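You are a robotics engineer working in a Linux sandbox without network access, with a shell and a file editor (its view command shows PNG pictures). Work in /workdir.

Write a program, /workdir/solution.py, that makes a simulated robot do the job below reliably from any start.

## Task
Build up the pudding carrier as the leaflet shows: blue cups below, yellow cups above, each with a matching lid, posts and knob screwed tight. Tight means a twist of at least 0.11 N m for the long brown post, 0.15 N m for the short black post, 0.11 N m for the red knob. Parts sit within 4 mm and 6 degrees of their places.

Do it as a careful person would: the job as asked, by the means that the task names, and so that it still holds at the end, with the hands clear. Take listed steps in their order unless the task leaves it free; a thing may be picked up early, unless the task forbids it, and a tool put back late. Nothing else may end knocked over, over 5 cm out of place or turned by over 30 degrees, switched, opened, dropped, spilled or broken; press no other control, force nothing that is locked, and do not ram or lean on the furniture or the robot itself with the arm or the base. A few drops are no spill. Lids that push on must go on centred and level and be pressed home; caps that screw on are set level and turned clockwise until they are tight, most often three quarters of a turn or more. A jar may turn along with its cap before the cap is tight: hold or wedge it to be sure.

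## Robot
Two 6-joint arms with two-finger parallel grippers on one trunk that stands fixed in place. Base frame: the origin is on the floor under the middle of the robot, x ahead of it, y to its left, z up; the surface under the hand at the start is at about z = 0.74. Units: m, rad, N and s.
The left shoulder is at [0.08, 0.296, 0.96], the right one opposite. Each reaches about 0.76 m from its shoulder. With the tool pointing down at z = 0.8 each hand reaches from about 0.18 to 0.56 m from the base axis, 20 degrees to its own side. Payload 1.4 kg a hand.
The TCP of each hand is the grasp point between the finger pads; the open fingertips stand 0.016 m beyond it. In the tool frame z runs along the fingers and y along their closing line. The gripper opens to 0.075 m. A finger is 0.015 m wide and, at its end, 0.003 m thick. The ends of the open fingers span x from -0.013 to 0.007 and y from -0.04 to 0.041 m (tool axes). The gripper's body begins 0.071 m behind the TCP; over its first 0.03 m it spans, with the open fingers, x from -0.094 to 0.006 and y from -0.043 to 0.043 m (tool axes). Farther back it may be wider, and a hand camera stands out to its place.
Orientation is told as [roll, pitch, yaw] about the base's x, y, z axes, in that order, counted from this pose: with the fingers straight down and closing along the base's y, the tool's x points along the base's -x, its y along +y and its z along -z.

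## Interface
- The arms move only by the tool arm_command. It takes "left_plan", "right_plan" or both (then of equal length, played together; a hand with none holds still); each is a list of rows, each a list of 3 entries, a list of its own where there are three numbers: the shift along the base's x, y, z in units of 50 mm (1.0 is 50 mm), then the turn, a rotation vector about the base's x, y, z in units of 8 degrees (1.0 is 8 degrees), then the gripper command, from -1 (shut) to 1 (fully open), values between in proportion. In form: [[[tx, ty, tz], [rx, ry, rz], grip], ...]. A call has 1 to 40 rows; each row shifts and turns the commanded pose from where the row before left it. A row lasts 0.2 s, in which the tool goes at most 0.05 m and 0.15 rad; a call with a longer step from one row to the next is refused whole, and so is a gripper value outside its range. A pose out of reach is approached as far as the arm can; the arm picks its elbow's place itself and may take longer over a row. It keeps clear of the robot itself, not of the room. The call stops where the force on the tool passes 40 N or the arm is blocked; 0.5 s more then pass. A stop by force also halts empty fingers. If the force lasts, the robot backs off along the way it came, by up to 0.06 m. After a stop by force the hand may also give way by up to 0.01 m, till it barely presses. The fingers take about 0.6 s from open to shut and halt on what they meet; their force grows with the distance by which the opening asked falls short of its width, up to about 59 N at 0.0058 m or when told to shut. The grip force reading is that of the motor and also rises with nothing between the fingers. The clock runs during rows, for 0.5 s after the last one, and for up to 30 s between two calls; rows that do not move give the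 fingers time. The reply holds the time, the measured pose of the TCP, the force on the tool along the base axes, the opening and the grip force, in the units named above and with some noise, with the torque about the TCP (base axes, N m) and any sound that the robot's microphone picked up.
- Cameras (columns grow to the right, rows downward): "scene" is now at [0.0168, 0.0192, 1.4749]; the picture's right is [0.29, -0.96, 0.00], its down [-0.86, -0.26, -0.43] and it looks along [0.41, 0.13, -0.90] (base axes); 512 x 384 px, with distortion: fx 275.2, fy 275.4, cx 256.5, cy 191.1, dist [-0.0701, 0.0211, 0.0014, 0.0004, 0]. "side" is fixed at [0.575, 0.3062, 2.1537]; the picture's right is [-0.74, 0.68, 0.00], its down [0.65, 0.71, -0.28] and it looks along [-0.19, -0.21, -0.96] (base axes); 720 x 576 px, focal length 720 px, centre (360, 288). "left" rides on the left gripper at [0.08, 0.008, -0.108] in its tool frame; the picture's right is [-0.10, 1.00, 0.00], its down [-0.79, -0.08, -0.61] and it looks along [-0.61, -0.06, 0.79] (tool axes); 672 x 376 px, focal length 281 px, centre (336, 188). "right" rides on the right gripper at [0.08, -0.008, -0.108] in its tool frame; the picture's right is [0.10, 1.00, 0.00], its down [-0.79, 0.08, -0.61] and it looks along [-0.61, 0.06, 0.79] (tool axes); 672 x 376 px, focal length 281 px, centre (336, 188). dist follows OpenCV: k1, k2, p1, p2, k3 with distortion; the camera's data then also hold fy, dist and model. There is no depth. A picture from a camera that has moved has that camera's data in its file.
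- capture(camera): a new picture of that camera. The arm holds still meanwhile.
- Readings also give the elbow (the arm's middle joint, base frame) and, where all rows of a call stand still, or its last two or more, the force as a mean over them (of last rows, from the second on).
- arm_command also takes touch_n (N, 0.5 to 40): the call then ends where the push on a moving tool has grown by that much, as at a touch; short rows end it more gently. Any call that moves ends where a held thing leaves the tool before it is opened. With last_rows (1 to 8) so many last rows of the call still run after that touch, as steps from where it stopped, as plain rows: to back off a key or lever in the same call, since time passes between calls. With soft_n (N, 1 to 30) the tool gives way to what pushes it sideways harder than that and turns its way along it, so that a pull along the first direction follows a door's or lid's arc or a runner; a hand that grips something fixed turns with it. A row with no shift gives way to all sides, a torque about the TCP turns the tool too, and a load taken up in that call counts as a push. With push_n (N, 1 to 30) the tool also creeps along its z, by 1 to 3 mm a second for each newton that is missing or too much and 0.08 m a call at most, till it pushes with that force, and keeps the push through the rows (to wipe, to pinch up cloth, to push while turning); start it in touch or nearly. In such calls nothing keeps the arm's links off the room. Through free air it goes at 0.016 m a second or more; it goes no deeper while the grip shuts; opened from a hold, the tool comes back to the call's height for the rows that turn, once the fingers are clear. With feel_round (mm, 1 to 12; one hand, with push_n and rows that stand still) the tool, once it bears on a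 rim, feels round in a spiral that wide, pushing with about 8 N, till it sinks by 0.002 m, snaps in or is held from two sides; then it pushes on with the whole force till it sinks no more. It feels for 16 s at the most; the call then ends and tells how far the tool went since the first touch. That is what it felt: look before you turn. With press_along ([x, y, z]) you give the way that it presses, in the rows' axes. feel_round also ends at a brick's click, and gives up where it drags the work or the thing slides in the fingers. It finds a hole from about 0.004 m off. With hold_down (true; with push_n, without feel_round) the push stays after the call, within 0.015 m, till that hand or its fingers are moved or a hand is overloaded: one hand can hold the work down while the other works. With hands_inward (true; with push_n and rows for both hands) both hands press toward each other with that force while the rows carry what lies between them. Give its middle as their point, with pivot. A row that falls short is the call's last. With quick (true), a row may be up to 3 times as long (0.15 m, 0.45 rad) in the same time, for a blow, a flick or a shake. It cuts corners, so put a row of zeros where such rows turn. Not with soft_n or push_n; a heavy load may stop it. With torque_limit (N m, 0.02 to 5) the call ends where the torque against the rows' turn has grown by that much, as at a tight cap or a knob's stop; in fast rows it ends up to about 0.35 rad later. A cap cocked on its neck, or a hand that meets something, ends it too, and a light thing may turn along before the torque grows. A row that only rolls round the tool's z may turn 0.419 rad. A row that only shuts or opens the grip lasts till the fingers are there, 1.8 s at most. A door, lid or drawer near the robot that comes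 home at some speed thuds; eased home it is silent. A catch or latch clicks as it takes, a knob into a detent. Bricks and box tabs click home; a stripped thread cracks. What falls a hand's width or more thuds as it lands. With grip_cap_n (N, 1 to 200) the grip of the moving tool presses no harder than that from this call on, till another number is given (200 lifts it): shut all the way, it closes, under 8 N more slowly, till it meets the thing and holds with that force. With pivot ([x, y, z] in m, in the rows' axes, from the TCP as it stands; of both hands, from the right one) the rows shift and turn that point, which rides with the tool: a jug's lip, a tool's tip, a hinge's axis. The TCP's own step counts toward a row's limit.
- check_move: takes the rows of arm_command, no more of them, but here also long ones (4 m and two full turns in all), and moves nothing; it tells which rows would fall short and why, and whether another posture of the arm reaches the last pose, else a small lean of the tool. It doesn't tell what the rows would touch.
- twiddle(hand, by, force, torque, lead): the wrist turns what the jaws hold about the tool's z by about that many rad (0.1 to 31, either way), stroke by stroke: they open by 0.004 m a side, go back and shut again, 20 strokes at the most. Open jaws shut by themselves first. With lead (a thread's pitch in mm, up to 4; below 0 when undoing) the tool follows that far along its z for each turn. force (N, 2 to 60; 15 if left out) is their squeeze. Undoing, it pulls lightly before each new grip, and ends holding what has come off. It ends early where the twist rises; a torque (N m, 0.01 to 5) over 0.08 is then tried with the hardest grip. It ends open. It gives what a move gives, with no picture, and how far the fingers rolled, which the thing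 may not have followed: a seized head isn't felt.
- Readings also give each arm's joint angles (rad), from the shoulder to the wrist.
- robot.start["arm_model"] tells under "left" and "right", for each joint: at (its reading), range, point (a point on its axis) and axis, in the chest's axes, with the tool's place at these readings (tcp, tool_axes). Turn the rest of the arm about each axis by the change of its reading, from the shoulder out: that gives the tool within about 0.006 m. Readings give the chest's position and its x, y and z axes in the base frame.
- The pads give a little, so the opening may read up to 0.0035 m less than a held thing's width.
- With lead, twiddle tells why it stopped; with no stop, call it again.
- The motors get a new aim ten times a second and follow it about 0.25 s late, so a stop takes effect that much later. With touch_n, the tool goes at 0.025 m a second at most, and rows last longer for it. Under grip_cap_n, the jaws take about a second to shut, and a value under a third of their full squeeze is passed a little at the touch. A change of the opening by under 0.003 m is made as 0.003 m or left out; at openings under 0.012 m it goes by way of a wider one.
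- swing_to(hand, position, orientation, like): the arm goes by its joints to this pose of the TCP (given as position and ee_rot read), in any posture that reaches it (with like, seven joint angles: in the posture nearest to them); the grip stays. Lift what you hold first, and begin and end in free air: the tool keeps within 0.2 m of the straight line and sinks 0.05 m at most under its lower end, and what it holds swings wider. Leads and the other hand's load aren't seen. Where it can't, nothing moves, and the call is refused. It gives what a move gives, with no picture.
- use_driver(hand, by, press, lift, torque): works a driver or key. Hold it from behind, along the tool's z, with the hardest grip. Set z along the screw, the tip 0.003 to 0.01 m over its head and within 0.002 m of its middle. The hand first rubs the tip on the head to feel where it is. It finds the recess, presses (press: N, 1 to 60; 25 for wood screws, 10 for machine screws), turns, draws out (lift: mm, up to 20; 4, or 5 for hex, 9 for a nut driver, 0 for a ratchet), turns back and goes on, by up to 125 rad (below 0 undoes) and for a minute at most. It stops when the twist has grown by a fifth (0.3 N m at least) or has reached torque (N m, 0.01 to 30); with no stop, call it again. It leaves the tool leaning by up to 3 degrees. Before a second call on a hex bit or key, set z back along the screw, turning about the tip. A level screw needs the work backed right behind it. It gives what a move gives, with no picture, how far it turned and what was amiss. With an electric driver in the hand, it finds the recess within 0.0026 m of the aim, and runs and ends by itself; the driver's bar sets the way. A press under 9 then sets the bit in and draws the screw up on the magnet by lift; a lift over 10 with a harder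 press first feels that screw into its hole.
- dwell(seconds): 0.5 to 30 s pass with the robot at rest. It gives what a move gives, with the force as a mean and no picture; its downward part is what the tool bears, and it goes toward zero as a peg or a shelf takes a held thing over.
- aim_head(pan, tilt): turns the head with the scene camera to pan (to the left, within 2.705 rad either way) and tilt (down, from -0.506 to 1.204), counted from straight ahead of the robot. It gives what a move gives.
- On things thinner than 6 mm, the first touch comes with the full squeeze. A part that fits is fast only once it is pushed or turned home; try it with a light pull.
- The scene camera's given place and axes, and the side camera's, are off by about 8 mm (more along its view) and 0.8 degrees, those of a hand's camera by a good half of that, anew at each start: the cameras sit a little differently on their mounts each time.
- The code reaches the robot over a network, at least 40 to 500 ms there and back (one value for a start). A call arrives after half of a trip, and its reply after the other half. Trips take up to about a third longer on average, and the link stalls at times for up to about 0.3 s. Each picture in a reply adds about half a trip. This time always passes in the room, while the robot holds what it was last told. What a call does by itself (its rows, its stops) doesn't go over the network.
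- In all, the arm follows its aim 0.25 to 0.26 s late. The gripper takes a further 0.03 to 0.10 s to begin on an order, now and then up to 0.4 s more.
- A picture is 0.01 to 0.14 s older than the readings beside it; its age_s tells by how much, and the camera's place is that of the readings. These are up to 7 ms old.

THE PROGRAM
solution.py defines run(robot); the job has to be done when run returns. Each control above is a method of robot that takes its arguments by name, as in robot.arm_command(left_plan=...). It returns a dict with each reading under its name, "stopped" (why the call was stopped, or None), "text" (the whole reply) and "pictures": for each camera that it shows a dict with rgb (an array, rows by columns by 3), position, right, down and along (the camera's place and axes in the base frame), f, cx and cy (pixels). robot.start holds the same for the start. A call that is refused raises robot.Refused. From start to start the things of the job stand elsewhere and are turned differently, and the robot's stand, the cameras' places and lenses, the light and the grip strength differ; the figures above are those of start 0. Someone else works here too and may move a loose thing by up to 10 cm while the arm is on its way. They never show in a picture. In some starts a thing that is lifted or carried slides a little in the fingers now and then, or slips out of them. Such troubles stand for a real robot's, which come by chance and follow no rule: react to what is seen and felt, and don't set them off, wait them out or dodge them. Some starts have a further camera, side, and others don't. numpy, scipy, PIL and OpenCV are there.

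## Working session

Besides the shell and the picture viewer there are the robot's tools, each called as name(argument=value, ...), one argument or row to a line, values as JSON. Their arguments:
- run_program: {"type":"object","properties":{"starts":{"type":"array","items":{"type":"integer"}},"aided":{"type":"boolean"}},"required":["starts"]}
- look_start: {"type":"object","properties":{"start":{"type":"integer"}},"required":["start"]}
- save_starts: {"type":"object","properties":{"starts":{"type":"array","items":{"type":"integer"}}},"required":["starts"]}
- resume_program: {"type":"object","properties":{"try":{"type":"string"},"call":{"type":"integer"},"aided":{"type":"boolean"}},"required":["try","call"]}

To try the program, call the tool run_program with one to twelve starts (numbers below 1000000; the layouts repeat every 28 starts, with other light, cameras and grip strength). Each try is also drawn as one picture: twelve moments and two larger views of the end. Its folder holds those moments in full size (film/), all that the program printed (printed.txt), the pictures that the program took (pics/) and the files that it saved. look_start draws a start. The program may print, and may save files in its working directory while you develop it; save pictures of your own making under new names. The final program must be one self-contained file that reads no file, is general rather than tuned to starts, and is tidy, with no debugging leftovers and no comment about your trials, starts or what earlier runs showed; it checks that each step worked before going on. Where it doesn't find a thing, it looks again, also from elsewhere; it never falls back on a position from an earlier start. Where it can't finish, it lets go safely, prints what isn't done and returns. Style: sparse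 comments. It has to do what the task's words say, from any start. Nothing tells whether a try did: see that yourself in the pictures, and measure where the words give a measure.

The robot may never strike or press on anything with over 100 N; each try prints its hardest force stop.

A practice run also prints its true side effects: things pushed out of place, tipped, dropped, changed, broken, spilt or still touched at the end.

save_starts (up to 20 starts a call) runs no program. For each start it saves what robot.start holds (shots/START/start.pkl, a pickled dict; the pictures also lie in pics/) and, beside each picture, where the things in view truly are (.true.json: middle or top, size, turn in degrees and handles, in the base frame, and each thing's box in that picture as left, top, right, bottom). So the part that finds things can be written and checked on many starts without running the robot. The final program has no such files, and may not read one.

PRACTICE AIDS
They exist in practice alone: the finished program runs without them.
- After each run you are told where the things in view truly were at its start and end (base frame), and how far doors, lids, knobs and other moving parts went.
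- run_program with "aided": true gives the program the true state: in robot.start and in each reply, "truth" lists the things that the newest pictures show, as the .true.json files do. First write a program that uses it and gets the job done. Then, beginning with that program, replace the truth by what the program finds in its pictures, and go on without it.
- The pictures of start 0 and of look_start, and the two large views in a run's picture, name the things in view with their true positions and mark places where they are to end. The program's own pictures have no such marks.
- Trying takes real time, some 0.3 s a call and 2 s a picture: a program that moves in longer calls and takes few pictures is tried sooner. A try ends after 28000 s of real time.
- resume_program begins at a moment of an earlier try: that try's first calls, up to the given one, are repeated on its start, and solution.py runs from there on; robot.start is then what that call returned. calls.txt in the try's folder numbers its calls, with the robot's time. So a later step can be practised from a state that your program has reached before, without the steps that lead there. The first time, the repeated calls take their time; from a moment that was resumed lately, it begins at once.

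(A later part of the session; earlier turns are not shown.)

```bash
cd /workdir && sed -n 1,260p src/world.py
```

```text
from see import *

STAND = np.array([(-0.2, -0.43, 0.8), (0.162, 0.43, 0.865)])
WORK_AREA = np.array([(0.12, -0.64, 0.72), (0.82, 0.64, 0.93)])
DEGREE = np.pi / 180

# How a joint's true angle differs from its reading (mrad, mean and spread): an offset, sag per N m,
# backlash by the last direction, wind-up per 10 mrad of lag, and a part that drifts as the arm moves.
BEND_MEAN = np.array([[0, 0, 0, -20, 0, 0], [0, 0.8, 0, 5.5, 10, 0], [-1, -0.1, -0.2, -0.3, -0.7, -0.5],
                      [-3, -0.4, -0.2, -0.1, -1, -0.3], [0] * 6]) / 1000
BEND_SPREAD = np.array([[20, 20, 20, 45, 30, 30], [0, 1.2, 1.5, 5, 6, 3], [1] * 6, [2, 1, 1, 1, 1, 1], [1, 1, 1, 1.5, 1.5, 1.5]]) / 1000


def spread_of(shift, turn):
    return np.diag(np.r_[np.ones(3) * shift, np.ones(3) * turn] ** 2)


def tilt_of(T):
    return np.arccos(np.clip(T[..., 2, 2], -1, 1))


class Node:
    """An estimated pose T, in the room or riding on a parent, with six slots in the filter's state."""

    def __init__(self, T, slot, parent=None):
        self.T, self.slot, self.parent = T, slot, parent

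    @property
    def pose(self):
        return self.T if self.parent is None else self.parent.pose @ self.T

    def twists(self, size):
        J = np.zeros((6, size)) if self.parent is None else self.parent.twists(size)
        J[:, self.slot] = adjoint(self.pose)
        return J


class Thing(Node):
    def __init__(self, kind, T, slot):
        super().__init__(T, slot)
        self.kind, self.shape = kind, kind.shape
        self.sightings, self.misses, self.seen_at, self.settled, self.fit = 0, 0, -1, False, None
        self.taken_from, self.held_width = None, None

    @property
    def placed(self):
        return isinstance(self.parent, Thing)

    @property
    def held(self):
        return isinstance(self.parent, ArmModel)

    @property
    def in_carrier(self):
        return self.placed or self.kind.name == "base"

    @property
    def loose(self):
        return not (self.in_carrier or self.held)

    @property
    def middle(self):
        return apply(self.pose, self.shape.middle)


class ArmModel:
    """Where an arm truly is, given its readings."""

    def __init__(self, hand, world):
        self.hand, self.bend, self.slot = hand, BEND_MEAN.copy(), world.allot(np.diag(BEND_SPREAD.ravel() ** 2))
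        self.shoulder = pose(None, (0.06, 0.3 * SIDE[hand], SHOULDER_Z))
        self.root = Node(self.shoulder, world.allot(spread_of(0.006, 0.009)))
        self.camera = Node(camera_mount(hand), world.allot(spread_of([0.003, 0.003, 0.006], 0.006)), self)
        self.q, self.way, self.lag, self.width = None, np.zeros(6), np.zeros(6), 0.075

    @property
    def placement(self):
        return self.root.T @ inv(self.shoulder)

    @property
    def pose(self):
        return self.tool

    def joints(self, T):
        """The readings at which the tool truly has the poses T, and the room to the joints' limits."""
        return ik(self.hand, inv(self.placement) @ T, self.error)

    def tools(self, q):
        return self.placement @ fk(self.hand, q + self.error)

    def refresh(self):
        self.load = np.array([np.ones(6), gravity_torques(self.hand, self.q), self.way, 100 * np.clip(self.lag, -0.02, 0.02), np.ones(6)])
        self.error = (self.bend * self.load).sum(0)
        points, axes, T = chain(self.hand, self.q + self.error)
        self.points, self.axes, self.tool = apply(self.placement, points), axes @ self.root.T[:3, :3].T, self.placement @ T

    def twists(self, size):
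        J = self.root.twists(size)
        J[:, self.slot] = np.tile(np.c_[np.cross(self.points, self.axes), self.axes].T, len(self.load)) * self.load.ravel()
        return J

    def blocks(self):
        ends = apply(self.placement, link_ends(self.hand, self.q + self.error))
        links = [(Block(rod(a, b, r + 0.008)), np.eye(4)) for a, b, r in zip(ends, ends[1:], LINK_RADII)]
        return hand_blocks(self.tool, self.width), links


class World:
    """One Kalman filter over the arms' errors, the cameras' mounts and the poses of all things."""

    def __init__(self):
        self.P, self.things, self.spare, self.lenses, self.clock = np.zeros((0, 0)), [], [], {}, 0
        self.arms = {hand: ArmModel(hand, self) for hand in SIDE}
        self.head, self.head_given = Node(np.eye(4), self.allot(spread_of(0.008, 0.012))), np.eye(4)
        self.stand = STAND.copy()

    def allot(self, spread):
        if self.spare:
            slot = self.spare.pop()
            self.P[slot], self.P[:, slot] = 0, 0
        else:
            slot = slice(len(self.P), len(self.P) + len(spread))
            self.P = np.pad(self.P, (0, len(spread)))
        self.P[slot, slot] = spread
        return slot

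    def of(self, name):
        return [t for t in self.things if t.kind.name == name]

    def forget(self, thing):
        self.things.remove(thing)
        self.spare.append(thing.slot)

    def loosen(self, node, shift, turn):
        self.P[node.slot, node.slot] += spread_of(shift, turn)

    def reset(self, thing, T, spread):
        self.P[thing.slot], self.P[:, thing.slot] = 0, 0
        self.P[thing.slot, thing.slot] = spread
        thing.T, thing.settled = T, False

    def spread(self, node, frame=None):
        """The covariance of a node's pose in its own axes, relative to another node or to the room."""
        A = self.relative(node, frame)
        return A @ self.P @ A.T

    def relative(self, node, frame):
        J = node.twists(len(self.P)) - (0 if frame is None else frame.twists(len(self.P)))
        return adjoint(inv(node.pose)) @ J

    def hand_over(self, thing, parent):
        """Lets a thing ride on an arm or on another thing, or with None stand in the room."""
        T, F = thing.pose, np.eye(len(self.P))
        F[thing.slot] = self.relative(thing, parent)
        self.P = F @ self.P @ F.T
        thing.parent, thing.T, thing.settled = parent, T if parent is None else inv(parent.pose) @ T, False

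    def move_arm(self, hand, q, lag, width):
        arm = self.arms[hand]
        if arm.q is not None:
            step = q - arm.q
            arm.way = np.clip(arm.way + np.sign(step) * np.maximum(np.abs(step) - 0.002, 0) / 0.002, -1, 1)
            keep = np.exp(-np.linalg.norm(step) / 0.6 - np.minimum(np.abs(step), 0.02) * 2)
            drift = slice(arm.slot.stop - 6, arm.slot.stop)
            arm.bend[-1] *= keep
            self.P[drift] *= keep[:, None]
            self.P[:, drift] *= keep
            self.P[drift, drift] += np.diag((1 - keep ** 2) * BEND_SPREAD[-1] ** 2)
        arm.q, arm.lag, arm.width = q, lag, width
        arm.refresh()

    def shift(self, dx):
        for arm in self.arms.values():
            arm.bend += dx[arm.slot].reshape(arm.bend.shape)
        for node in [self.head, *self.things, *(n for arm in self.arms.values() for n in (arm.root, arm.camera))]:
            node.T = nudged(node.T, dx[node.slot])
        for arm in self.arms.values():
            arm.refresh()

    def measure(self, node, frame, T, H, g=0, noise=0):
        """Takes in that node has the pose T in frame, with information H, pull g and an added covariance."""
        total = np.zeros(len(self.P))
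        for _ in range(3):
            A = self.relative(node, frame)
            gain = self.P @ A.T @ np.linalg.inv(np.eye(6) + H @ (A @ self.P @ A.T + noise))
            expected = node.pose if frame is None else inv(frame.pose) @ node.pose
            step = gain @ (g + H @ (between(expected, T) + A @ total)) - total
            self.shift(step)
            total += step
            if np.abs(step).max() < 0.004:
                break
        self.P -= gain @ H @ A @ self.P
        self.P = (self.P + self.P.T) / 2

    def pin(self, node, frame, T, spreads):
        """Takes in that node is at T in frame, as far as the six spreads tell; its turn about its own axis stays."""
        now = node.pose if frame is None else inv(frame.pose) @ node.pose
        turn = inv(T) @ now
        self.measure(node, frame, T @ pose(rot(2, np.arctan2(turn[1, 0], turn[0, 0]))), np.diag(np.power(spreads, -2.0)))

    def settle(self, thing):
        """A thing that stands nearly upright and nearly on the board or table does so exactly."""
        T, spread = thing.pose, np.sqrt(np.diag(self.spread(thing)))
        level = min((BOARD, TABLE), key=lambda z: abs(z - T[2, 3]))
        sure = spread[2] < 0.003 and spread[3:5].max() < 4 * DEGREE
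        if sure and tilt_of(T) < 5 * DEGREE and abs(T[2, 3] - level) < 0.0035:
            self.pin(thing, None, pose(None, (*T[:2, 3], level)), [1, 1, 0.0006, 0.006, 0.006, 9])
            thing.settled = True

    def open_view(self, name, picture):
        if name not in self.lenses:
            self.lenses[name] = Lens(picture)
        view = View(picture, self.lenses[name])
        if name in SIDE:
            arm = self.arms[name]
            view.camera = arm.camera
            if np.trace(self.P[arm.camera.slot, arm.camera.slot][:3, :3]) > 0.002 ** 2:
                self.find_mount(view, arm)
        else:
            view.camera, step = self.head, inv(self.head_given) @ given_camera(picture)
            self.head.T, self.head_given = self.head.T @ step, given_camera(picture)
            turn = np.linalg.norm(log_rot(step[:3, :3]))
            self.loosen(self.head, 0.0003 + 0.005 * min(turn, 1), 0.0005 + 0.008 * min(turn, 1))
        back = inv(view.camera.pose)
        view.add_cover([(Block(box(*self.stand.T)), back)], 4)
        for hand, arm in self.arms.items():
            own, links = ([(block, back @ T) for block, T in blocks] for blocks in arm.blocks())
            if hand == name:
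                view.add_cover(own[:len(FINGER_BLOCKS) + 2], 2)
            else:
                view.add_cover(own + links, 5)
        return view

    def find_mount(self, view, arm):
        """Measures how a camera sits on its hand from the outline of the fingers."""
        prior = inv(arm.camera.T)
        edges = view.finger_edges(arm.width, prior)
        shifts = box(*(np.arange(-n, n + 1, 2) for n in (10, 10, 16))) / 1000
        uv, dark = view.lens.pixels(apply(prior, edges.X) + shifts[:, None]), cv2.GaussianBlur(view.planes[DARK], (0, 0), 1.5)
        step = np.clip(sample(dark, uv - 3 * edges.normal) - sample(dark, uv + 3 * edges.normal), -0.4, 0.4)
        fingers = Node(np.eye(4), slice(0, 0), arm)
        fingers.twists = arm.twists
        fit = view.fit(lambda T: view.finger_edges(arm.width, T), prior, self.spread(fingers, arm.camera), (6, 4, 3, 2, 2),
                       shifted(prior, shifts[step.mean(1).argmax()]))
        if fit and fit.share > 0.5:
            self.measure(fingers, arm.camera, fit.T, fit.H / 4, fit.g / 4, spread_of(0.0005, 0.002))

    def find_stand(self, view):
        """Measures where the grey top of the robot's stand ends, as the things are placed."""
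        x, y = np.mgrid[-0.025:0.025:0.0005, -0.15:0.15:0.005]
        X = apply(inv(view.camera.pose), np.stack([STAND[1, 0] + x, y, STAND[1, 2] + 0 * x], -1))
        rgb = sample(cv2.GaussianBlur(view.rgb, (0, 0), 1), view.lens.pixels(X))
        self.stand[1, 0] = STAND[1, 0] + x[np.median(np.gradient(rgb[..., 0] - rgb[..., 2], axis=0), 1).argmax(), 0]

    def others(self, view, thing, T):
        """The other things that may overlap with one at T in the picture, as (shape, pose in the camera's frame)."""
        back, middle, out = inv(view.camera.pose), apply(T, thing.shape.middle), []
        for other in self.things:
            there = apply(back, other.middle)
            apart = np.arccos(np.clip(unit(middle) @ unit(there), -1, 1))
```

```bash
cd /workdir && sed -n 260,500p src/world.py
```

```text
            apart = np.arccos(np.clip(unit(middle) @ unit(there), -1, 1))
            if other is not thing and apart < 1.3 * (thing.shape.reach / np.linalg.norm(middle) + other.shape.reach / np.linalg.norm(there)) + 0.05:
                out.append((other.shape, back @ other.pose))
        return out

    @staticmethod
    def view_noise(shape, T):
        """What a single view can't tell about a pose however many edges it shows, in the thing's own axes."""
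        middle = apply(T, shape.middle)
        far, sight = np.linalg.norm(middle), unit(middle) @ T[:3, :3]
        noise = spread_of(0.0001 + 0.0009 * far, 0.0007 * far / shape.reach + 0.001)
        noise[:3, :3] += np.outer(sight, sight) * (0.002 * far + 0.0006 * far ** 2 / shape.reach) ** 2
        lever = adjoint(pose(None, shape.middle))
        return lever @ noise @ lever.T

    def attempt(self, view, thing, prior, spread, start=None):
        """Fits a thing in a view from a prior pose in the camera's frame; the fit gets a score from 0 to 1."""
        shape, T = thing.shape, prior if start is None else start
        far = max(np.linalg.norm(apply(T, shape.middle)), 0.05)
        doubt = view.lens.f[0] / far * np.sqrt(np.trace(spread[:3, :3]) + shape.reach ** 2 * np.trace(spread[3:5, 3:5]))
        size = view.lens.f[0] * shape.radius / far
        if start is None and doubt > 6:
            T = view.slide(shape, T, min(3 * doubt, 70))[0]
        spans = [s for s in (12, 8, 5, 3) if s <= max(3, min(3 * doubt, 0.3 * size + 2))] + [2, 2]
        others = self.others(view, thing, T)
        fit = view.fit(lambda T: view.edges(shape, T, others), prior, spread + self.view_noise(shape, T), spans, T)
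        if fit:
            fit.likeness = 0.75 if thing.parent else view.likeness(thing.kind, fit.T, others)
            fit.score, fit.size = 0.65 * fit.share + 0.35 * fit.likeness, size
        return fit

    def accept(self, view, thing, fit):
        self.measure(thing, view.camera, fit.T, fit.H / 3, fit.g / 3, self.view_noise(thing.shape, fit.T))
        if fit.size > 12 and fit.count > 25:
            thing.sightings, thing.misses, thing.seen_at, thing.fit = thing.sightings + 1, 0, self.clock, fit
        if thing.loose and not thing.settled:
            self.settle(thing)

    def showing(self, view, thing):
        """The share of a thing's outline that the view should show."""
        T = inv(view.camera.pose) @ thing.pose
        middle = apply(T, thing.shape.middle)
        if middle[2] < 0.03 or not view.lens.inside(view.lens.pixels(middle), -view.lens.f[0] * thing.shape.reach / middle[2]):
            return 0.0
        X = apply(T, thing.shape.contours(inv(T)[:3, 3], 0.006)[:, :3])
        free = view.free(view.lens.pixels(X), X[:, 2]) & (X[:, 2] > 0.03)
        return (free & (cast_all(self.others(view, thing, T), X / np.maximum(X[:, 2:], 1e-3))[0] > X[:, 2] - 0.002)).mean()

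    def track(self, view, thing):
        """Follows a known thing in a view. One that has plainly gone from its place is forgotten."""
        showing = self.showing(view, thing)
        if showing < (0.12 if thing.kind.folds else 0.3):
            return
        prior = inv(view.camera.pose) @ thing.pose
        spread = self.spread(thing, view.camera)
        fit = self.attempt(view, thing, prior, spread)
        score = fit.score if fit else 0
        if not (thing.sightings or thing.kind.folds or thing.parent):
            if fit and fit.size > 12 and showing > 0.55:
                view.doubtful.append((thing, score, fit.likeness))
            return
        wide = self.leeway(thing)
        if score < 0.72 and wide.any() and (fit is None or fit.size > 12):
            second = self.attempt(view, thing, prior, spread + wide)
            if second and second.count > 25 and second.score > max(score + 0.12, 0.62):
                self.P[thing.slot, thing.slot] += wide
                fit, score, thing.settled = second, second.score, thing.settled and thing.placed
        if score > 0.55:
            self.accept(view, thing, fit)
        elif showing > 0.55 and thing.loose:
            view.doubtful.append((thing, score, view.likeness(thing.kind, prior, self.others(view, thing, prior))))
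        elif showing > 0.55 and fit and fit.size > 12:
            thing.misses += 1

    @staticmethod
    def leeway(thing):
        """How far a thing may have moved unnoticed."""
        if thing.kind.name == "base":
            return spread_of([0.005, 0.005, 0], [0, 0, 8 * DEGREE])
        if thing.placed and thing.settled:
            return spread_of(0.0005, [3 * DEGREE, 3 * DEGREE, 8 * DEGREE]) * bool(thing.kind.folds)
        return spread_of(0.005, 8 * DEGREE)

    def levels(self, view, uv):
        """The heights at which a thing seen at a pixel may rest: by the board, or on the carrier."""
        camera, out = view.camera.pose, [(TABLE + BOARD) / 2]
        ray = camera[:3, :3] @ view.lens.rays(uv)
        for thing in self.things:
            top = apply(thing.pose, (0, 0, thing.shape.ledge))
            spot = camera[:3, 3] + ray * (top[2] + 0.015 - camera[2, 3]) / ray[2]
            if thing.in_carrier and np.hypot(*(spot - top)[:2]) < thing.shape.radius + 0.015 and np.abs(np.subtract(out, top[2])).min() > 0.01:
                out.append(top[2])
        return out

    def guesses(self, view, kind, uv, level):
        """The ways in which a thing may rest at a pixel, as (pose, spread, lean)."""
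        camera = view.camera.pose
        ray, out = camera[:3, :3] @ view.lens.rays(uv), []
        for rest in kind.rests:
            if rest == 0:
                lean = 0.05 if level < BOARD else 0.15
                ways = [(rot(2, a), 0.004) for a in np.arange(4 if kind.folds else 1) * np.pi / 6]
                spread = spread_of([0.03, 0.03, 0.006], [lean, lean, 0.3 * bool(kind.folds)])
            else:
                ways = [(rot(2, a) @ rot(1, rest), 0.001) for a in np.arange(12 if rest < 3 else 1) * np.pi / 6]
                spread = spread_of([0.03, 0.03, 0.006], [0.2, 0.2, 0])
            for R, above in ways:
                height = level + above - kind.shape.lowest(rest) + R[2] @ kind.shape.middle
                middle = camera[:3, 3] + ray * (height - camera[2, 3]) / ray[2]
                T, S = pose(R, middle - R @ kind.shape.middle), spread.copy()
                S[:3, :3] = R.T @ S[:3, :3] @ R
                lever = adjoint(pose(None, kind.shape.middle))
                out.append((T, lever @ S @ lever.T, rest))
        return out

    def identify(self, view, kinds, uv):
        """The best explanation of a patch of paint: (fit, thing, spread) or None."""
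        back, tries, free = inv(view.camera.pose), [], self.unexplained(view, kinds[0].paint)
        planes = {p: np.where(free, plane, np.minimum(plane, 0.4)) for p, plane in view.planes.items()}
        J = view.camera.twists(len(self.P))
        unsure = J @ self.P @ J.T
        for level, kind in itertools.product(self.levels(view, uv), kinds):
            ranked = []
            for T, spread, rest in self.guesses(view, kind, uv, level):
                span = view.lens.f[0] * kind.shape.reach / max(apply(back @ T, kind.shape.middle)[2], 0.05) * 0.7
                start, score = view.slide(kind.shape, back @ T, span, planes)
                ranked.append((score, rest, level, Thing(kind, T, None), spread, start))
            ranked.sort(key=lambda r: -r[0])
            tries += [r for r in ranked if r[1] == 0][:2] + [r for r in ranked if r[1] > 0][:4]
        best = None
        for _, rest, level, thing, spread, start in sorted(tries, key=lambda r: r[1] > 0):
            A = adjoint(inv(thing.T))
            fit = self.attempt(view, thing, back @ thing.T, spread + A @ unsure @ A.T, start)
            if fit and fit.count > 14:
                there = view.camera.pose @ fit.T
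                low = there[2, 3] + thing.shape.lowest(tilt_of(there))
                fit.rank = fit.score + 0.05 * np.log(fit.count) + 0.02 * (rest == 0) - 0.05 * (rest > 2)
                fit.rank -= 20 * max(abs(low - level) - 0.018, 0) + 0.5 * max(abs(tilt_of(there) - rest) - 0.25, 0)
                if best is None or fit.rank > best[0].rank:
                    best = fit, thing, spread
                if fit.score > 0.9 and fit.size > 14:
                    break
        return best if best and best[0].score > 0.62 and best[0].likeness > 0.45 and best[0].rank > 0.78 else None

    def chart(self, view):
        """Notes where the pixels of a view lie on the table and which paint each should show, -1 where a loose thing is."""
        camera = view.camera.pose
        rays = view.lens.grid @ camera[:3, :3].T.astype(np.float32)
        view.depth = (0.765 - camera[2, 3]) / np.minimum(rays[..., 2], -1e-3)
        view.spots = camera[:3, 3].astype(np.float32) + rays * view.depth[..., None]
        view.expected, nearest = np.zeros(view.cover[::2, ::2].shape, int), np.full(view.cover[::2, ::2].shape, np.inf)
        for thing in self.things:
            T = inv(camera) @ thing.pose
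            if apply(T, thing.shape.middle)[2] > 0.02:
                window = tuple(slice(s.start // 2, (s.stop + 1) // 2) for s in view.lens.window(apply(T, thing.shape.hull)))
                rays = view.lens.grid[::2, ::2][window]
                depth, paint, _ = (a.reshape(rays.shape[:2]) for a in cast_all([(thing.shape, T)], rays.reshape(-1, 3)))
                view.expected[window] = np.where(depth < nearest[window], paint if thing.in_carrier else -1, view.expected[window])
                nearest[window] = np.minimum(nearest[window], depth)

    @staticmethod
    def unexplained(view, paint):
        """The pixels where nothing that is known accounts for a paint."""
        known = cv2.dilate(np.isin(view.expected, (-1, paint)).astype(np.uint8), np.ones((3, 3))).repeat(2, 0).repeat(2, 1)
        return (known[:view.cover.shape[0], :view.cover.shape[1]] == 0) & (view.cover > 8)

    def suspects(self, view, kind):
        """The pixels where a thing of some kind is looked for: all if one is lacking, else those near the hand
        to which one that is out of sight may have been moved."""
        inside = ((view.spots > WORK_AREA[0]) & (view.spots < WORK_AREA[1])).all(-1) & (view.depth < 1.1)
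        if kind in self.wanted() and not (kind.folds and self.of(kind.name)):
            return inside
        strays = [t for t in self.of(kind.name) if t.loose and t.seen_at < self.clock
                  and np.linalg.norm(t.middle - view.camera.pose[:3, 3]) < 0.4 and self.showing(view, t) < 0.3]
        near = [((view.spots - t.middle.astype(np.float32)) ** 2).sum(-1) < 0.13 ** 2 for t in strays]
        return inside & (view.depth < 0.3) & np.any(near, 0)

    def discover(self, view):
        self.chart(view)
        for paint in dict.fromkeys(kind.paint for kind in KINDS.values()):
            areas = {kind: self.suspects(view, kind) for kind in KINDS.values() if kind.paint == paint}
            group, fresh, failures = [kind for kind in areas if areas[kind].any()], np.any(list(areas.values()), 0), 0
            while failures < 3 and fresh.any():
                size = max(int(min(kind.shape.radius for kind in group) * view.lens.f[0] / np.median(view.depth[fresh])), 2)
                mask = ((view.planes[paint] > 0.5) & fresh & self.unexplained(view, paint)).astype(np.float32)
                dense = cv2.blur(cv2.blur(mask, (size + 1,) * 2), (size + 1,) * 2) * mask
                y, x = np.unravel_index(dense.argmax(), dense.shape)
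                if dense[y, x] < 0.25:
                    break
                found = self.identify(view, [kind for kind in areas if kind in group or not kind.folds], np.array([x, y], float))
                if found and self.admit(view, *found):
                    self.chart(view)
                else:
                    failures += 1
                fresh &= np.hypot(*np.ogrid[-y:fresh.shape[0] - y, -x:fresh.shape[1] - x]) > (0.5 if found else 1.3) * size

    def admit(self, view, fit, thing, spread):
        middle = apply(view.camera.pose @ fit.T, thing.shape.middle)
        if box_distance(middle, *WORK_AREA) > 0 or any(t.shape.distance(apply(inv(t.pose), middle)) < 0.004 for t in self.things):
            return False
        if thing.kind.name == "base":
            thing.T, spread = pose(thing.T[:3, :3], (*thing.T[:2, 3], BOARD)), spread_of([0.03, 0.03, 1e-4], [1e-4, 1e-4, 0.3])
        kin = [t for t in self.of(thing.kind.name) if t.sightings > 1]
        strays = [t for t in kin if t.loose and t.seen_at < self.clock and np.linalg.norm(t.middle - middle) < 0.13]
        if len(kin) >= thing.kind.count and strays and fit.size > 12:
            self.forget(min(strays, key=lambda t: np.linalg.norm(t.middle - middle)))
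        thing.slot = self.allot(spread)
        self.things.append(thing)
        self.accept(view, thing, fit)
        return True

    def wanted(self):
        """The kinds of which fewer things are known for sure than there are."""
        return [kind for kind in KINDS.values() if sum(t.sightings > 1 for t in self.of(kind.name)) < kind.count]

    def observe(self, name, picture, only=None):
        self.clock += 1
        view = self.open_view(name, picture)
        view.doubtful, eye = [], view.camera.pose[:3, 3]
        things = [t for t in self.things if only is None or t in only]
        for thing in sorted(things, key=lambda t: (t.kind.name != "base", not t.placed, np.linalg.norm(t.middle - eye) / t.shape.radius)):
            self.track(view, thing)
        for thing, score, likeness in view.doubtful:
            if thing in self.things:
                self.reconsider(view, thing, score, likeness)
        if only is None:
            self.discover(view)
        return view

    def reconsider(self, view, thing, score, likeness):
        """A thing doesn't look as expected: it lies another way, or it has gone."""
        self.things.remove(thing)
        kinds = [kind for kind in KINDS.values() if kind.paint == thing.kind.paint and kind.name != "base"]
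        self.chart(view)
        found = self.identify(view, kinds, view.lens.pixels(apply(inv(view.camera.pose), thing.middle)))
        if (found and found[0].size > 12 and self.admit(view, *found)) or likeness < 0.1 or thing.sightings == 0 and score < 0.4:
            self.spare.append(thing.slot)
        else:
            self.things.append(thing)
```

```bash
cd /workdir && cat src/plan.py
```

```text
from move import *

TURNS = np.arange(24) * 15 * DEGREE
SLANTS = np.arange(-150, 161, 10) * DEGREE
# Where the middle of the held band lies on the pad (tool x, z), and what such a shallow grip costs.
PAD_SPOTS = np.array([(-2, 0, 1), (-1, 0, 6), (0.5, 0, 10), (3.5, 0, 11), (1.5, 0, 12.5)]) / 1000
PAD_COSTS = np.array([0, 0.15, 0.5, 0.8, 0.9])
PLAY, STAND_OFF, SHORT_STAND_OFF, LIFT = 0.009, 0.055, 0.04, 0.035
COLUMN_RADIUS = 0.056
REGRASP_COST, AWKWARD_COST, FLOP_COST = 4.0, 2.5, 3.0
PAPER_CELL, PAPER_CORNER = 0.005, np.array([0.0, -0.8])


def shortage(value, least, plenty):
    """A cost that is 0 from plenty on, 1 at least and endless below."""
    return np.where(value < least, np.inf, np.clip((plenty - value) / (plenty - least), 0, 1) ** 2)


def opening_for(width, play=PLAY):
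    return np.minimum(width + 2 * play, MAX_OPENING)


def hand_centres(width):
    return HAND_BALLS[:, :3] + HAND_BALLS[:, 4:] * np.reshape(width, np.shape(width) + (1, 1)) / 2 * [0, 1, 0]


def finger_room(shape, holds, width, opening):
    """The least gap between a thing and the hand that comes up to it and nearly shuts on it."""
    stages = (holds, width + 0.006), (holds, opening), (backed(holds, 0.012), opening)
    return np.min([(shape.distance(hand_centres(w) @ T[:, :3, :3].swapaxes(1, 2) + T[:, None, :3, 3]) - HAND_BALLS[:, 3]).min(1) for T, w in stages], 0)


class Grips:
    """Ways to hold a kind of thing: tool poses in its frame, by class and by turn about its axis."""

    def __init__(self, poses, widths, openings, costs):
        self.poses, self.widths, self.openings, self.costs = map(np.array, (poses, widths, openings, costs))

    @classmethod
    def usual(cls, kind):
        low, high, width = kind.bands[0]
        rows = []
        for slant in SLANTS:
            found = 0
            for spot, cost in zip(PAD_SPOTS, PAD_COSTS):
                T = tool_pose((0, 0, (low + high) / 2), TURNS, slant) @ pose(None, -spot)
                fits = finger_room(kind.shape, T, width, opening_for(width)) > 0.001
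                if fits.any() and found < 3:
                    found += fits.all()
                    rows.append((T, width, opening_for(width), np.where(fits, cost + 0.5 * (slant < -0.05), np.inf)))
        return cls(*zip(*rows))


class Leg:
    """One carry: a hand takes a thing by the tool pose hold in the thing's frame and leaves it in the pose end."""

    def __init__(self, cost, hand=None, grips=None, index=None, end=None):
        self.cost, self.hand, self.end = cost, hand, end
        if np.isfinite(cost):
            self.hold, self.width, self.opening = grips.poses[index], grips.widths[index[0]], grips.openings[index[0]]

    def __lt__(self, other):
        return self.cost < other.cost

    def __bool__(self):
        return bool(np.isfinite(self.cost))

    @classmethod
    def best(cls, kind, grips, taking, leaving, end=None, rest=0.0):
        """The cheapest leg, from each hand's costs of taking and of leaving; it may be left turned as its symmetry allows."""
        legs, turns = [], kind.folds or len(TURNS)
        for hand, cost in taking.items():
            cost = cost + np.tile(leaving[hand].reshape(len(cost), turns, -1).min(1), turns)
            legs.append(cls(cost.min() + rest, hand, grips, np.unravel_index(cost.argmin(), cost.shape), end))
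        return min(legs)


class Planner:
    def __init__(self, world):
        self.world, self.paper, self.home, self.imagined, self.slack = world, np.ones((2, 2)), None, None, 0.0
        self.grips = {name: Grips.usual(kind) for name, kind in KINDS.items() if len(kind.bands)}
        self.skins = {name: kind.shape.skin(0.007 if kind.folds else 0.005) for name, kind in KINDS.items()}
        self.parked = {hand: ik(hand, tool_pose((0.26, 0.36 * side, 1.01)))[0] for hand, side in SIDE.items()}

    @property
    def base(self):
        """Where the base stood at first."""
        if self.home is not None:
            return self.home
        return self.world.of("base")[0].pose[:3, 3] if self.world.of("base") else np.array([0.46, 0, BOARD])

    def board(self):
        return np.array([(-0.181, -0.381, -0.05), (0.141, 0.381, 0)]) + (*self.base[:2], BOARD)

    def map_paper(self, view):
        """Maps the leaflets that stand behind the board, from a picture taken from above."""
        x, y = np.mgrid[0:1.2:PAPER_CELL, PAPER_CORNER[1]:0.8:PAPER_CELL]
        X = apply(inv(view.camera.pose), np.stack([x, y, TABLE + 0 * x], -1))
        white, uv = view.planes[WHITE] * self.world.unexplained(view, WHITE), view.lens.pixels(X)
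        paper = (sample(white, uv) > 0.5) & view.lens.inside(uv) & (x > self.board()[1, 0] + 0.015)
        paper = cv2.morphologyEx(cv2.morphologyEx(paper.astype(np.uint8), cv2.MORPH_OPEN, np.ones((3, 3))), cv2.MORPH_CLOSE, np.ones((15, 15)))
        self.paper = cv2.distanceTransform(1 - paper, cv2.DIST_L2, 5) * PAPER_CELL

    def balls(self, hand, q, width):
        arm = self.world.arms[hand]
        T, (links, radii) = arm.tools(q), link_balls(hand, q + arm.error)
        fingers = hand_centres(width) @ T[..., :3, :3].swapaxes(-1, -2) + T[..., None, :3, 3]
        return np.concatenate([fingers, apply(arm.placement, links)], -2), np.r_[HAND_BALLS[:, 3], radii], T

    @property
    def obstacles(self):
        return [t for t in self.imagined or self.world.things if not t.held]

    @contextlib.contextmanager
    def imagining(self, things, slack=0.0):
        """Plans for other things than stand there now, with all gaps taken as wider by slack."""
        before = self.imagined, self.slack
        self.imagined, self.slack = things or self.imagined, self.slack + slack
        try:
            yield
        finally:
            self.imagined, self.slack = before

    def held_by(self, hand):
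        return next((t for t in self.world.things if t.parent is self.world.arms[hand]), None)

    def room_distance(self, X, skip=()):
        """The distance from points to the furniture and to the things that aren't in a hand."""
        cell = np.clip((X[..., :2] - PAPER_CORNER) / PAPER_CELL, 0, np.array(self.paper.shape) - 1).astype(int)
        d = np.minimum.reduce([X[..., 2] - TABLE, box_distance(X, *self.board()), self.base[1] + 0.6 - X[..., 1],
                               self.paper[cell[..., 0], cell[..., 1]] - 0.012 + np.maximum(X[..., 2] - 1.1, 0)])
        for thing in self.obstacles:
            if thing not in skip:
                near = ((X - thing.middle) ** 2).sum(-1) < (thing.shape.reach + 0.07) ** 2
                d[near] = np.minimum(d[near], thing.shape.distance(apply(inv(thing.pose), X[near])))
        return d

    def clearance(self, hand, q, width, skip=(), loaded=False, alone=False):
        """The least gap round an arm at readings q (n, 6); alone takes the other arm as parked."""
        X, radii, T = self.balls(hand, q, width)
        held = self.held_by(hand) if loaded else None
        if held:
            skin = apply(held.T, self.skins[held.kind.name])
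            X, radii = np.concatenate([X, apply(T, skin)], 1), np.r_[radii, np.zeros(len(skin))]
        gap = np.minimum(self.room_distance(X, skip), box_distance(X, *self.world.stand) - 0.001) - radii
        other = other_than(hand)
        arm = self.world.arms[other]
        Y, sizes, _ = self.balls(other, self.parked[other] if alone else arm.q, arm.width)
        Y, sizes = Y[sizes > 0.004], sizes[sizes > 0.004] + 0.012
        if self.held_by(other) and not alone:
            skin = apply(self.held_by(other).pose, self.skins[self.held_by(other).kind.name][::3])
            Y, sizes = np.r_[Y, skin], np.r_[sizes, np.full(len(skin), 0.005)]
        near = box_distance(X, Y.min(0), Y.max(0)) < 0.14
        if near.any():
            gap[near] = np.minimum(gap[near], (cdist(X[near], Y) - sizes).min(1) - np.broadcast_to(radii, near.shape)[near])
        return np.minimum(gap.min(1) + self.slack, self.own_gap(hand, q, width))

    @staticmethod
    def own_gap(hand, q, width):
        """The least gap from a hand to its own arm and to the stand, as the robot reckons it from its readings."""
        points, _, T = chain(hand, q)
        X = hand_centres(width) @ T[..., :3, :3].swapaxes(-1, -2) + T[..., None, :3, 3]
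        root, shoulder, elbow = (points[:, None, k] for k in range(3))
        along = np.clip(((X - shoulder) * (elbow - shoulder)).sum(-1, keepdims=True) / UPPER_ARM ** 2, 0, 1)
        upper_arm = np.linalg.norm(X - shoulder - along * (elbow - shoulder), axis=-1) - LINK_RADII[0]
        column = box_distance(X, root - 0.1 * UP, root + 0.06 * UP) - COLUMN_RADIUS
        return (np.minimum.reduce([box_distance(X, *STAND), upper_arm, column]) - HAND_BALLS[:, 3]).min(1)

    def ease(self, hand, T):
        """Readings for tool poses and the cost of their nearness to the arm's limits."""
        q, room = self.world.arms[hand].joints(T)
        return q, 1.5 * shortage(room, 0.03, 0.25) + 2 * shortage(bend_of(q), 0.2, 0.7)

    def raised(self, hand, q, height, slope=0.0):
        """Readings that have the hand that much higher, drawn in toward the shoulder as far as it has to be."""
        arm = self.world.arms[hand]
        return drawn_in(arm.joints(shifted(arm.tools(q), (slope * height, 0, height)))[0], np.minimum(bend_of(q) + 2 * height, 0.5))

    def slope(self, thing, T):
        """How far ahead a thing at the pose T has to go for each step up, to get out from under the stand."""
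        X = apply(T, self.skins[thing.kind.name])
        return 1.2 * max(self.world.stand[1, 0] + 0.014 - X[:, 0].min(), 0) / LIFT * (np.abs(X[:, 1]).min() < STAND[1, 1] + 0.01)

    def lifting(self, hand, height):
        """The path that takes a hand straight up, as nearly as it can."""
        held = self.held_by(hand)
        slope = self.slope(held, held.pose) if held else 0.0
        return within_limits([self.raised(hand, self.world.arms[hand].q, z, slope) for z in np.linspace(0, height, 8)], 0.02)

    def grip_costs(self, hand, thing, T, grips):
        """The cost of each class and turn of grip on a thing at the pose T, for taking it or leaving it there."""
        tools = T @ grips.poses
        (q, ease), (near, _), (far, far_ease) = (self.ease(hand, backed(tools, d)) for d in (0, 0.02, STAND_OFF))
        above = self.raised(hand, q, LIFT, self.slope(thing, T))
        cost = ease + 0.3 * far_ease + 0.5 * shortage(room_of(above), 0.03, 0.25) + 0.6 * (1 + tools[..., 2, 2]) + grips.costs / 2
        shut, wide = (np.broadcast_to(w[:, None], cost.shape) for w in (grips.widths, grips.openings))
        for at, widths, least, plenty in ((q, wide, 0.0012, 0.006), (q, shut, 0.0012, 0.005), (near, wide, 0.003, 0.012),
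                                          (far, wide, 0.006, 0.02), (above, shut, 0.003, 0.015)):
            ok = np.isfinite(cost)
            if ok.any():
                cost[ok] += shortage(self.clearance(hand, at[ok], widths[ok], [thing], alone=True), least, plenty)
        return cost

    def awkward_grip(self, hand, thing, band):
        """Searches freely for a grip on a thing that none of the usual ones reaches; gives its cost and the grip."""
        arm, (low, high, width) = self.world.arms[hand], band
        lower, upper = np.array([(low, -np.pi, -np.pi, -0.15, -0.006, 0, 0.004, -1), (high, np.pi, np.pi, 0.15, 0.004, 0.0125, PLAY, 1)])
        random = np.random.default_rng(self.world.clock)
        X, best = random.uniform(lower, upper, (30000, 8)), (np.inf, None)
        for scale in (0.1, 0.06, 0.04, 0.025, 0.015, 0):
            height, turn, slant, skew, x, z, play, bias = X.T
            x, opening = np.maximum(x, 0.9 * z - 0.0115), opening_for(width, play)
            holds = tool_pose(np.outer(height, UP), turn, slant) @ pose(rot(2, skew)) @ pose(None, -np.c_[x, bias * (play - 0.004), z])
            q, room = arm.joints(thing.pose @ holds)
            far, far_room = arm.joints(backed(thing.pose @ holds, STAND_OFF))
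            lack = np.maximum(0.05 - np.minimum(room, far_room), 0) + np.maximum(0.2 - bend_of(q), 0) / 10 + np.maximum(arm.tools(q)[:, 2, 2] + 0.35, 0)
            lack += np.maximum(np.abs(np.arccos(np.cos(slant))[:, None] - thing.kind.releases).min(1) - 50 * DEGREE, 0)
            keep = np.argsort(lack)[:1000]
            X, holds, q, far, opening, lack = (a[keep] for a in (X, holds, q, far, opening, lack))
            gaps = [self.clearance(hand, at, w, [thing], alone=True) - least for at, w, least in (
                (q, opening, 0), (far, opening, 0.005), (self.raised(hand, q, LIFT, self.slope(thing, thing.pose)), opening, 0.003))]
            gap = np.min([*gaps, finger_room(thing.shape, holds, width, opening) - 0.001], 0)
            cost = (100 * lack + 600 * np.maximum(0.002 - gap, 0) + 100 * np.maximum(0.005 - gaps[0], 0) + 3 * np.maximum(0.45 - bend_of(q), 0)
                    + 20 * X[:, 3] ** 2 + (X[:, 5] / 0.012) ** 2 + 120 * (PLAY - X[:, 6]) + 0.3 * X[:, 7] ** 2)
            order = np.argsort(cost)[:30]
            k = order[0]
            if lack[k] < 0.003 and gap[k] > -0.002 and cost[k] < best[0]:
                best = cost[k], Grips([pose(rot(2, TURNS)) @ holds[k]], [width], [opening[k]], [0 * TURNS])
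            self.why = np.r_[X[k, :4] * (1000, 57.3, 57.3, 57.3), X[k, 4:7] * 1000, X[k, 7]], cost[k], lack[k], bend_of(q[k]), np.array([g[k] for g in gaps] + [gap[k]]) * 1000, 180 - tilt_of(thing.pose @ holds[k]) / DEGREE  #dev
            X = np.repeat(X[order], 25, 0)
            X = np.clip(X + scale * (upper - lower) * (2, 0.25, 0.25, 2, 2, 2, 2, 2) * random.normal(size=X.shape), lower - (0, 9, 9, 0, 0, 0, 0, 0), upper + (0, 9, 9, 0, 0, 0, 0, 0))
        return best

    def spots(self, thing):
        """Free places on the board to put a thing down for a new grip."""
        low, high = self.board()
        X = np.mgrid[max(low[0] + 0.04, 0.27):high[0] - 0.04:0.01, low[1] + 0.05:high[1] - 0.05:0.01].reshape(2, -1).T
        others = [t for t in self.obstacles if t is not thing]
        free = np.min([cdist(X, apply(t.pose, self.skins[t.kind.name][::5])[:, :2]).min(1) for t in others], 0)
        value, out = np.minimum(free, 0.085) - 0.12 * np.maximum(X[:, 0] - 0.4, 0), []
        for y in (0.22, 0, -0.22):
            best = (value - 0.12 * np.abs(X[:, 1] - y)).argmax()
            if free[best] > thing.shape.radius + 0.012 and not any(np.linalg.norm(X[best] - p) < 0.05 for p in out):
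                out.append(X[best])
        return out

    def resting_poses(self, thing, leans):
        shape, out = thing.shape, []
        for spot, lean in itertools.product(self.spots(thing), leans):
            for yaw in np.arange(8 if lean else 1) * np.pi / 4:
                R = rot(2, yaw) @ rot(1, lean)
                T = pose(R, np.r_[spot - (R @ shape.middle)[:2], BOARD - shape.lowest(lean)])
                if self.room_distance(apply(T, self.skins[thing.kind.name]) + 0.008 * UP, [thing]).min() > 0.007:
                    out.append(T)
        return out

    def tables(self, thing, T, grips=None, hands=SIDE):
        return {hand: self.grip_costs(hand, thing, T, grips or self.grips[thing.kind.name]) for hand in hands}

    def taking_cost(self, thing):
        return min(cost.min() for cost in self.tables(thing, thing.pose).values())

    def route(self, thing, goal, later=None):
        """The first leg of the cheapest way to bring a thing to its goal, by new grips if need be.
        With later, the things as they will stand when its turn comes, it is only put aside till then."""
        kind, grips, taking = thing.kind, self.grips[thing.kind.name], self.tables(thing, thing.pose)
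        with self.imagining(later):
            arriving = self.tables(thing, goal)
            best = Leg(np.inf) if later else Leg.best(kind, grips, taking, arriving, goal)
            stops = self.resting_poses(thing, kind.leans) if best.cost > REGRASP_COST + 2 else []
            tables = [self.tables(thing, T) for T in stops]
        if not stops:
            return best
        tolls = np.array([REGRASP_COST + (tilt_of(T) > 0.1) for T in stops])
        hops = np.array([[Leg.best(kind, grips, a, b).cost for b in tables] for a in tables])
        rest = tolls + [Leg.best(kind, grips, a, arriving).cost for a in tables]
        for _ in range(2):
            rest = np.minimum(rest, tolls + (hops + rest).min(1))
        if tilt_of(thing.pose) > 0.3:
            for T in self.resting_poses(thing, kind.releases[len(kind.leans):]):
                nearest = np.argmin([np.linalg.norm((T - stop)[:2, 3]) for stop in stops])
                stops, tables, rest = stops + [T], tables + [self.tables(thing, T)], np.append(rest, rest[nearest] + FLOP_COST)
        best = min(best, *(Leg.best(kind, grips, taking, *way) for way in zip(tables, stops, rest)))
        if min(cost.min() for cost in taking.values()) > AWKWARD_COST + 1 or not best:
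            for hand, band in itertools.product(SIDE, kind.bands):
                cost, odd = self.awkward_grip(hand, thing, band)
                if odd:
                    taking = {hand: np.where(TURNS == 0, cost + AWKWARD_COST, np.inf)[None]}
                    best = min(best, *(Leg.best(kind, odd, taking, self.tables(thing, T, odd, [hand]), T, more) for T, more in zip(stops, rest)))
        return best

    def leaving(self, hand, thing, goal, hover, bonus=None):
        """The best turn of a held thing's goal pose, for setting it down from hover above and drawing back."""
        arm = self.world.arms[hand]
        count = thing.kind.folds or 72
        goals = goal @ pose(rot(2, np.arange(count) * 2 * np.pi / count))
        tools = goals @ inv(thing.T)
        cost = np.zeros(count)
        wide = opening_for(arm.width)
        for T, width, least, plenty in ((tools, wide, 0.0005, 0.008), (tools, arm.width, 0.0005, 0.008),
                                        (shifted(tools, hover * UP), arm.width, 0.003, 0.015), (backed(tools, 0.04), wide, 0.003, 0.015)):
            q, ease = self.ease(hand, T)
            cost += ease / 2 + shortage(self.clearance(hand, q, width, [thing], alone=True), least, plenty)
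        cost += 0.3 * np.abs(q[:, 4:]).sum(1) - (0 if bonus is None else bonus(tools))
        return goals[cost.argmin()] if np.isfinite(cost.min()) else None

    def strokes(self, thing, height, width, hands=SIDE):
        """The best way to turn an upright thing: a hand, a tool pose and how far it may swing clockwise from there."""
        angles, best = np.arange(72) * -5 * DEGREE, (0,)
        middle = apply(thing.pose, (0, 0, height))
        for hand, slant in itertools.product(hands, np.arange(0, 56, 5) * DEGREE):
            T = swung(tool_pose(middle, 0, slant) @ pose(None, -PAD_SPOTS[1]), middle, angles)
            (q, room), (far, far_room) = (self.world.arms[hand].joints(backed(T, d)) for d in (0, SHORT_STAND_OFF))
            ok = (room > 0.1) & (bend_of(q) > 0.4) & (far_room > 0.04) & (bend_of(far) > 0.25)
            if ok.any():
                ok[ok] = self.clearance(hand, q[ok], width + 0.014, [thing], alone=True) > 0.008
            for first in np.flatnonzero(ok & ~np.roll(ok, 1)):
                span = min(np.roll(ok, -first).argmin() - 1, 30) * 5 * DEGREE
                start = first + (np.roll(ok, -first).argmin() - 1 - round(span / DEGREE / 5)) // 2
                best = max(best, (span - 1.5 * slant, hand, T[start % 72], span), key=lambda way: way[0])
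        return best[1:]

    def shortfall(self, hand, path, width):
        """How far a path falls short of keeping 2 cm from everything, or of gaining on the gaps at its ends."""
        T = fk(hand, path)
        gone = np.r_[0, np.cumsum(np.linalg.norm(np.diff(T[:, :3, 3], axis=0), axis=1) + 0.1 * np.abs(np.diff(path, axis=0)).max(1))]
        gap = self.clearance(hand, path, width, loaded=True)
        wanted, needed = (np.minimum(most, np.minimum(gap[0] + gain * gone, gap[-1] + gain * (gone[-1] - gone)) - 0.002)
                          for most, gain in ((0.02, 0.15), (0.008, 0.03)))
        return max((wanted - gap).max(), 0) if (gap >= needed).all() else np.inf

    def joined(self, hand, a, b, level):
        """Readings from a to b, along the tool's straight line if level asks for it and the arm can."""
        arm = self.world.arms[hand]
        A, B = arm.tools(a), arm.tools(b)
        count = int(np.linalg.norm((B - A)[:3, 3]) / 0.012 + np.abs(b - a).max() / 0.08) + 2
        if level:
            q, room = arm.joints(line(A, B, count))
            if room.min() > min(room[0], room[-1], 0.04) - 0.01 and np.abs(np.diff(q, axis=0)).max() < 0.2:
                return q
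        return np.linspace(a, b, count)

    def transit(self, hand, goal, width):
        """Paths, to be played one after the other, that bring the arm to the readings goal; or None."""
        arm = self.world.arms[hand]
        start, heights = arm.q, (arm.tool[2, 3], arm.tools(goal)[2, 3])
        ways = [[]]
        for level in max(heights) + np.array([0.0, 0.03, 0.06, 0.1, 0.15, 0.2]):
            ways.append([self.raised(hand, q, level - z) for q, z in zip((start, goal), heights) if level - z > 0.005])
        back = arm.joints(backed(arm.tool, 0.05))
        spare = np.random.default_rng(self.world.clock).normal(0, 0.3, (30, 6)) + (start + goal + self.parked[hand]) / 3
        for first in ([], [back[0]] if back[1] > 0.02 else []):
            ways += [first + [self.raised(hand, (first or [start])[0], 0.06), via, self.raised(hand, goal, 0.08)]
                     for via in np.clip([self.parked[hand], *spare], Q_LOW + 0.3, Q_HIGH - 0.1)]
        best, least = None, np.inf
        for count, vias in enumerate(ways):
            stops = [start, *(within_limits(via, 0.08) for via in vias), goal]
            paths = [self.joined(hand, a, b, True) for a, b in zip(stops, stops[1:])]
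            short = self.shortfall(hand, np.concatenate(paths), width)
            if short < least - 0.001:
                best, least = paths, short
            if least <= 0.001 * max(count - 6, 0):
                break
        return best

    def viewpoints(self, hand, point, distances, dislike=None, skip=()):
        """Readings from which the hand's camera has a clear view of a point, best first; dislike rates the lines of sight."""
        arm = self.world.arms[hand]
        yaw, tilt, far = box(TURNS, np.arange(-50, 75, 10) * DEGREE, distances).T
        T = tool_pose((0, 0, 0), yaw, tilt)
        sight = T[:, :3, :3] @ (-np.sin(0.37), 0, np.cos(0.37))
        T = shifted(T, point - sight * far[:, None] - T[:, :3, :3] @ arm.camera.T[:3, 3])
        q, cost = self.ease(hand, T)
        cost = cost + 0.3 * np.abs(q - arm.q).sum(1) + 4 * far + (0 if dislike is None else dislike(sight))
        order = [i for i in np.argsort(cost)[:250] if np.isfinite(cost[i])]
        if not order:
            return []
        q, cost, sight, far = q[order], cost[order], sight[order], far[order]
        cost += shortage(self.clearance(hand, q, MAX_OPENING, loaded=True), 0.015, 0.035)
        rays = point - sight[:, None] * (0.02 + np.linspace(0, 1, 14) * (far[:, None] - 0.02))[..., None]
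        other = other_than(hand)
        Y, sizes, _ = self.balls(other, self.world.arms[other].q, self.world.arms[other].width)
        hidden = np.minimum((cdist(rays.reshape(-1, 3), Y) - sizes).min(1).reshape(rays.shape[:2]), self.room_distance(rays, skip))
        cost += 2 * shortage(np.minimum(hidden, box_distance(rays, *self.world.stand)).min(1), 0.001, 0.012)
        return [q[i] for i in np.argsort(cost) if np.isfinite(cost[i])]
```

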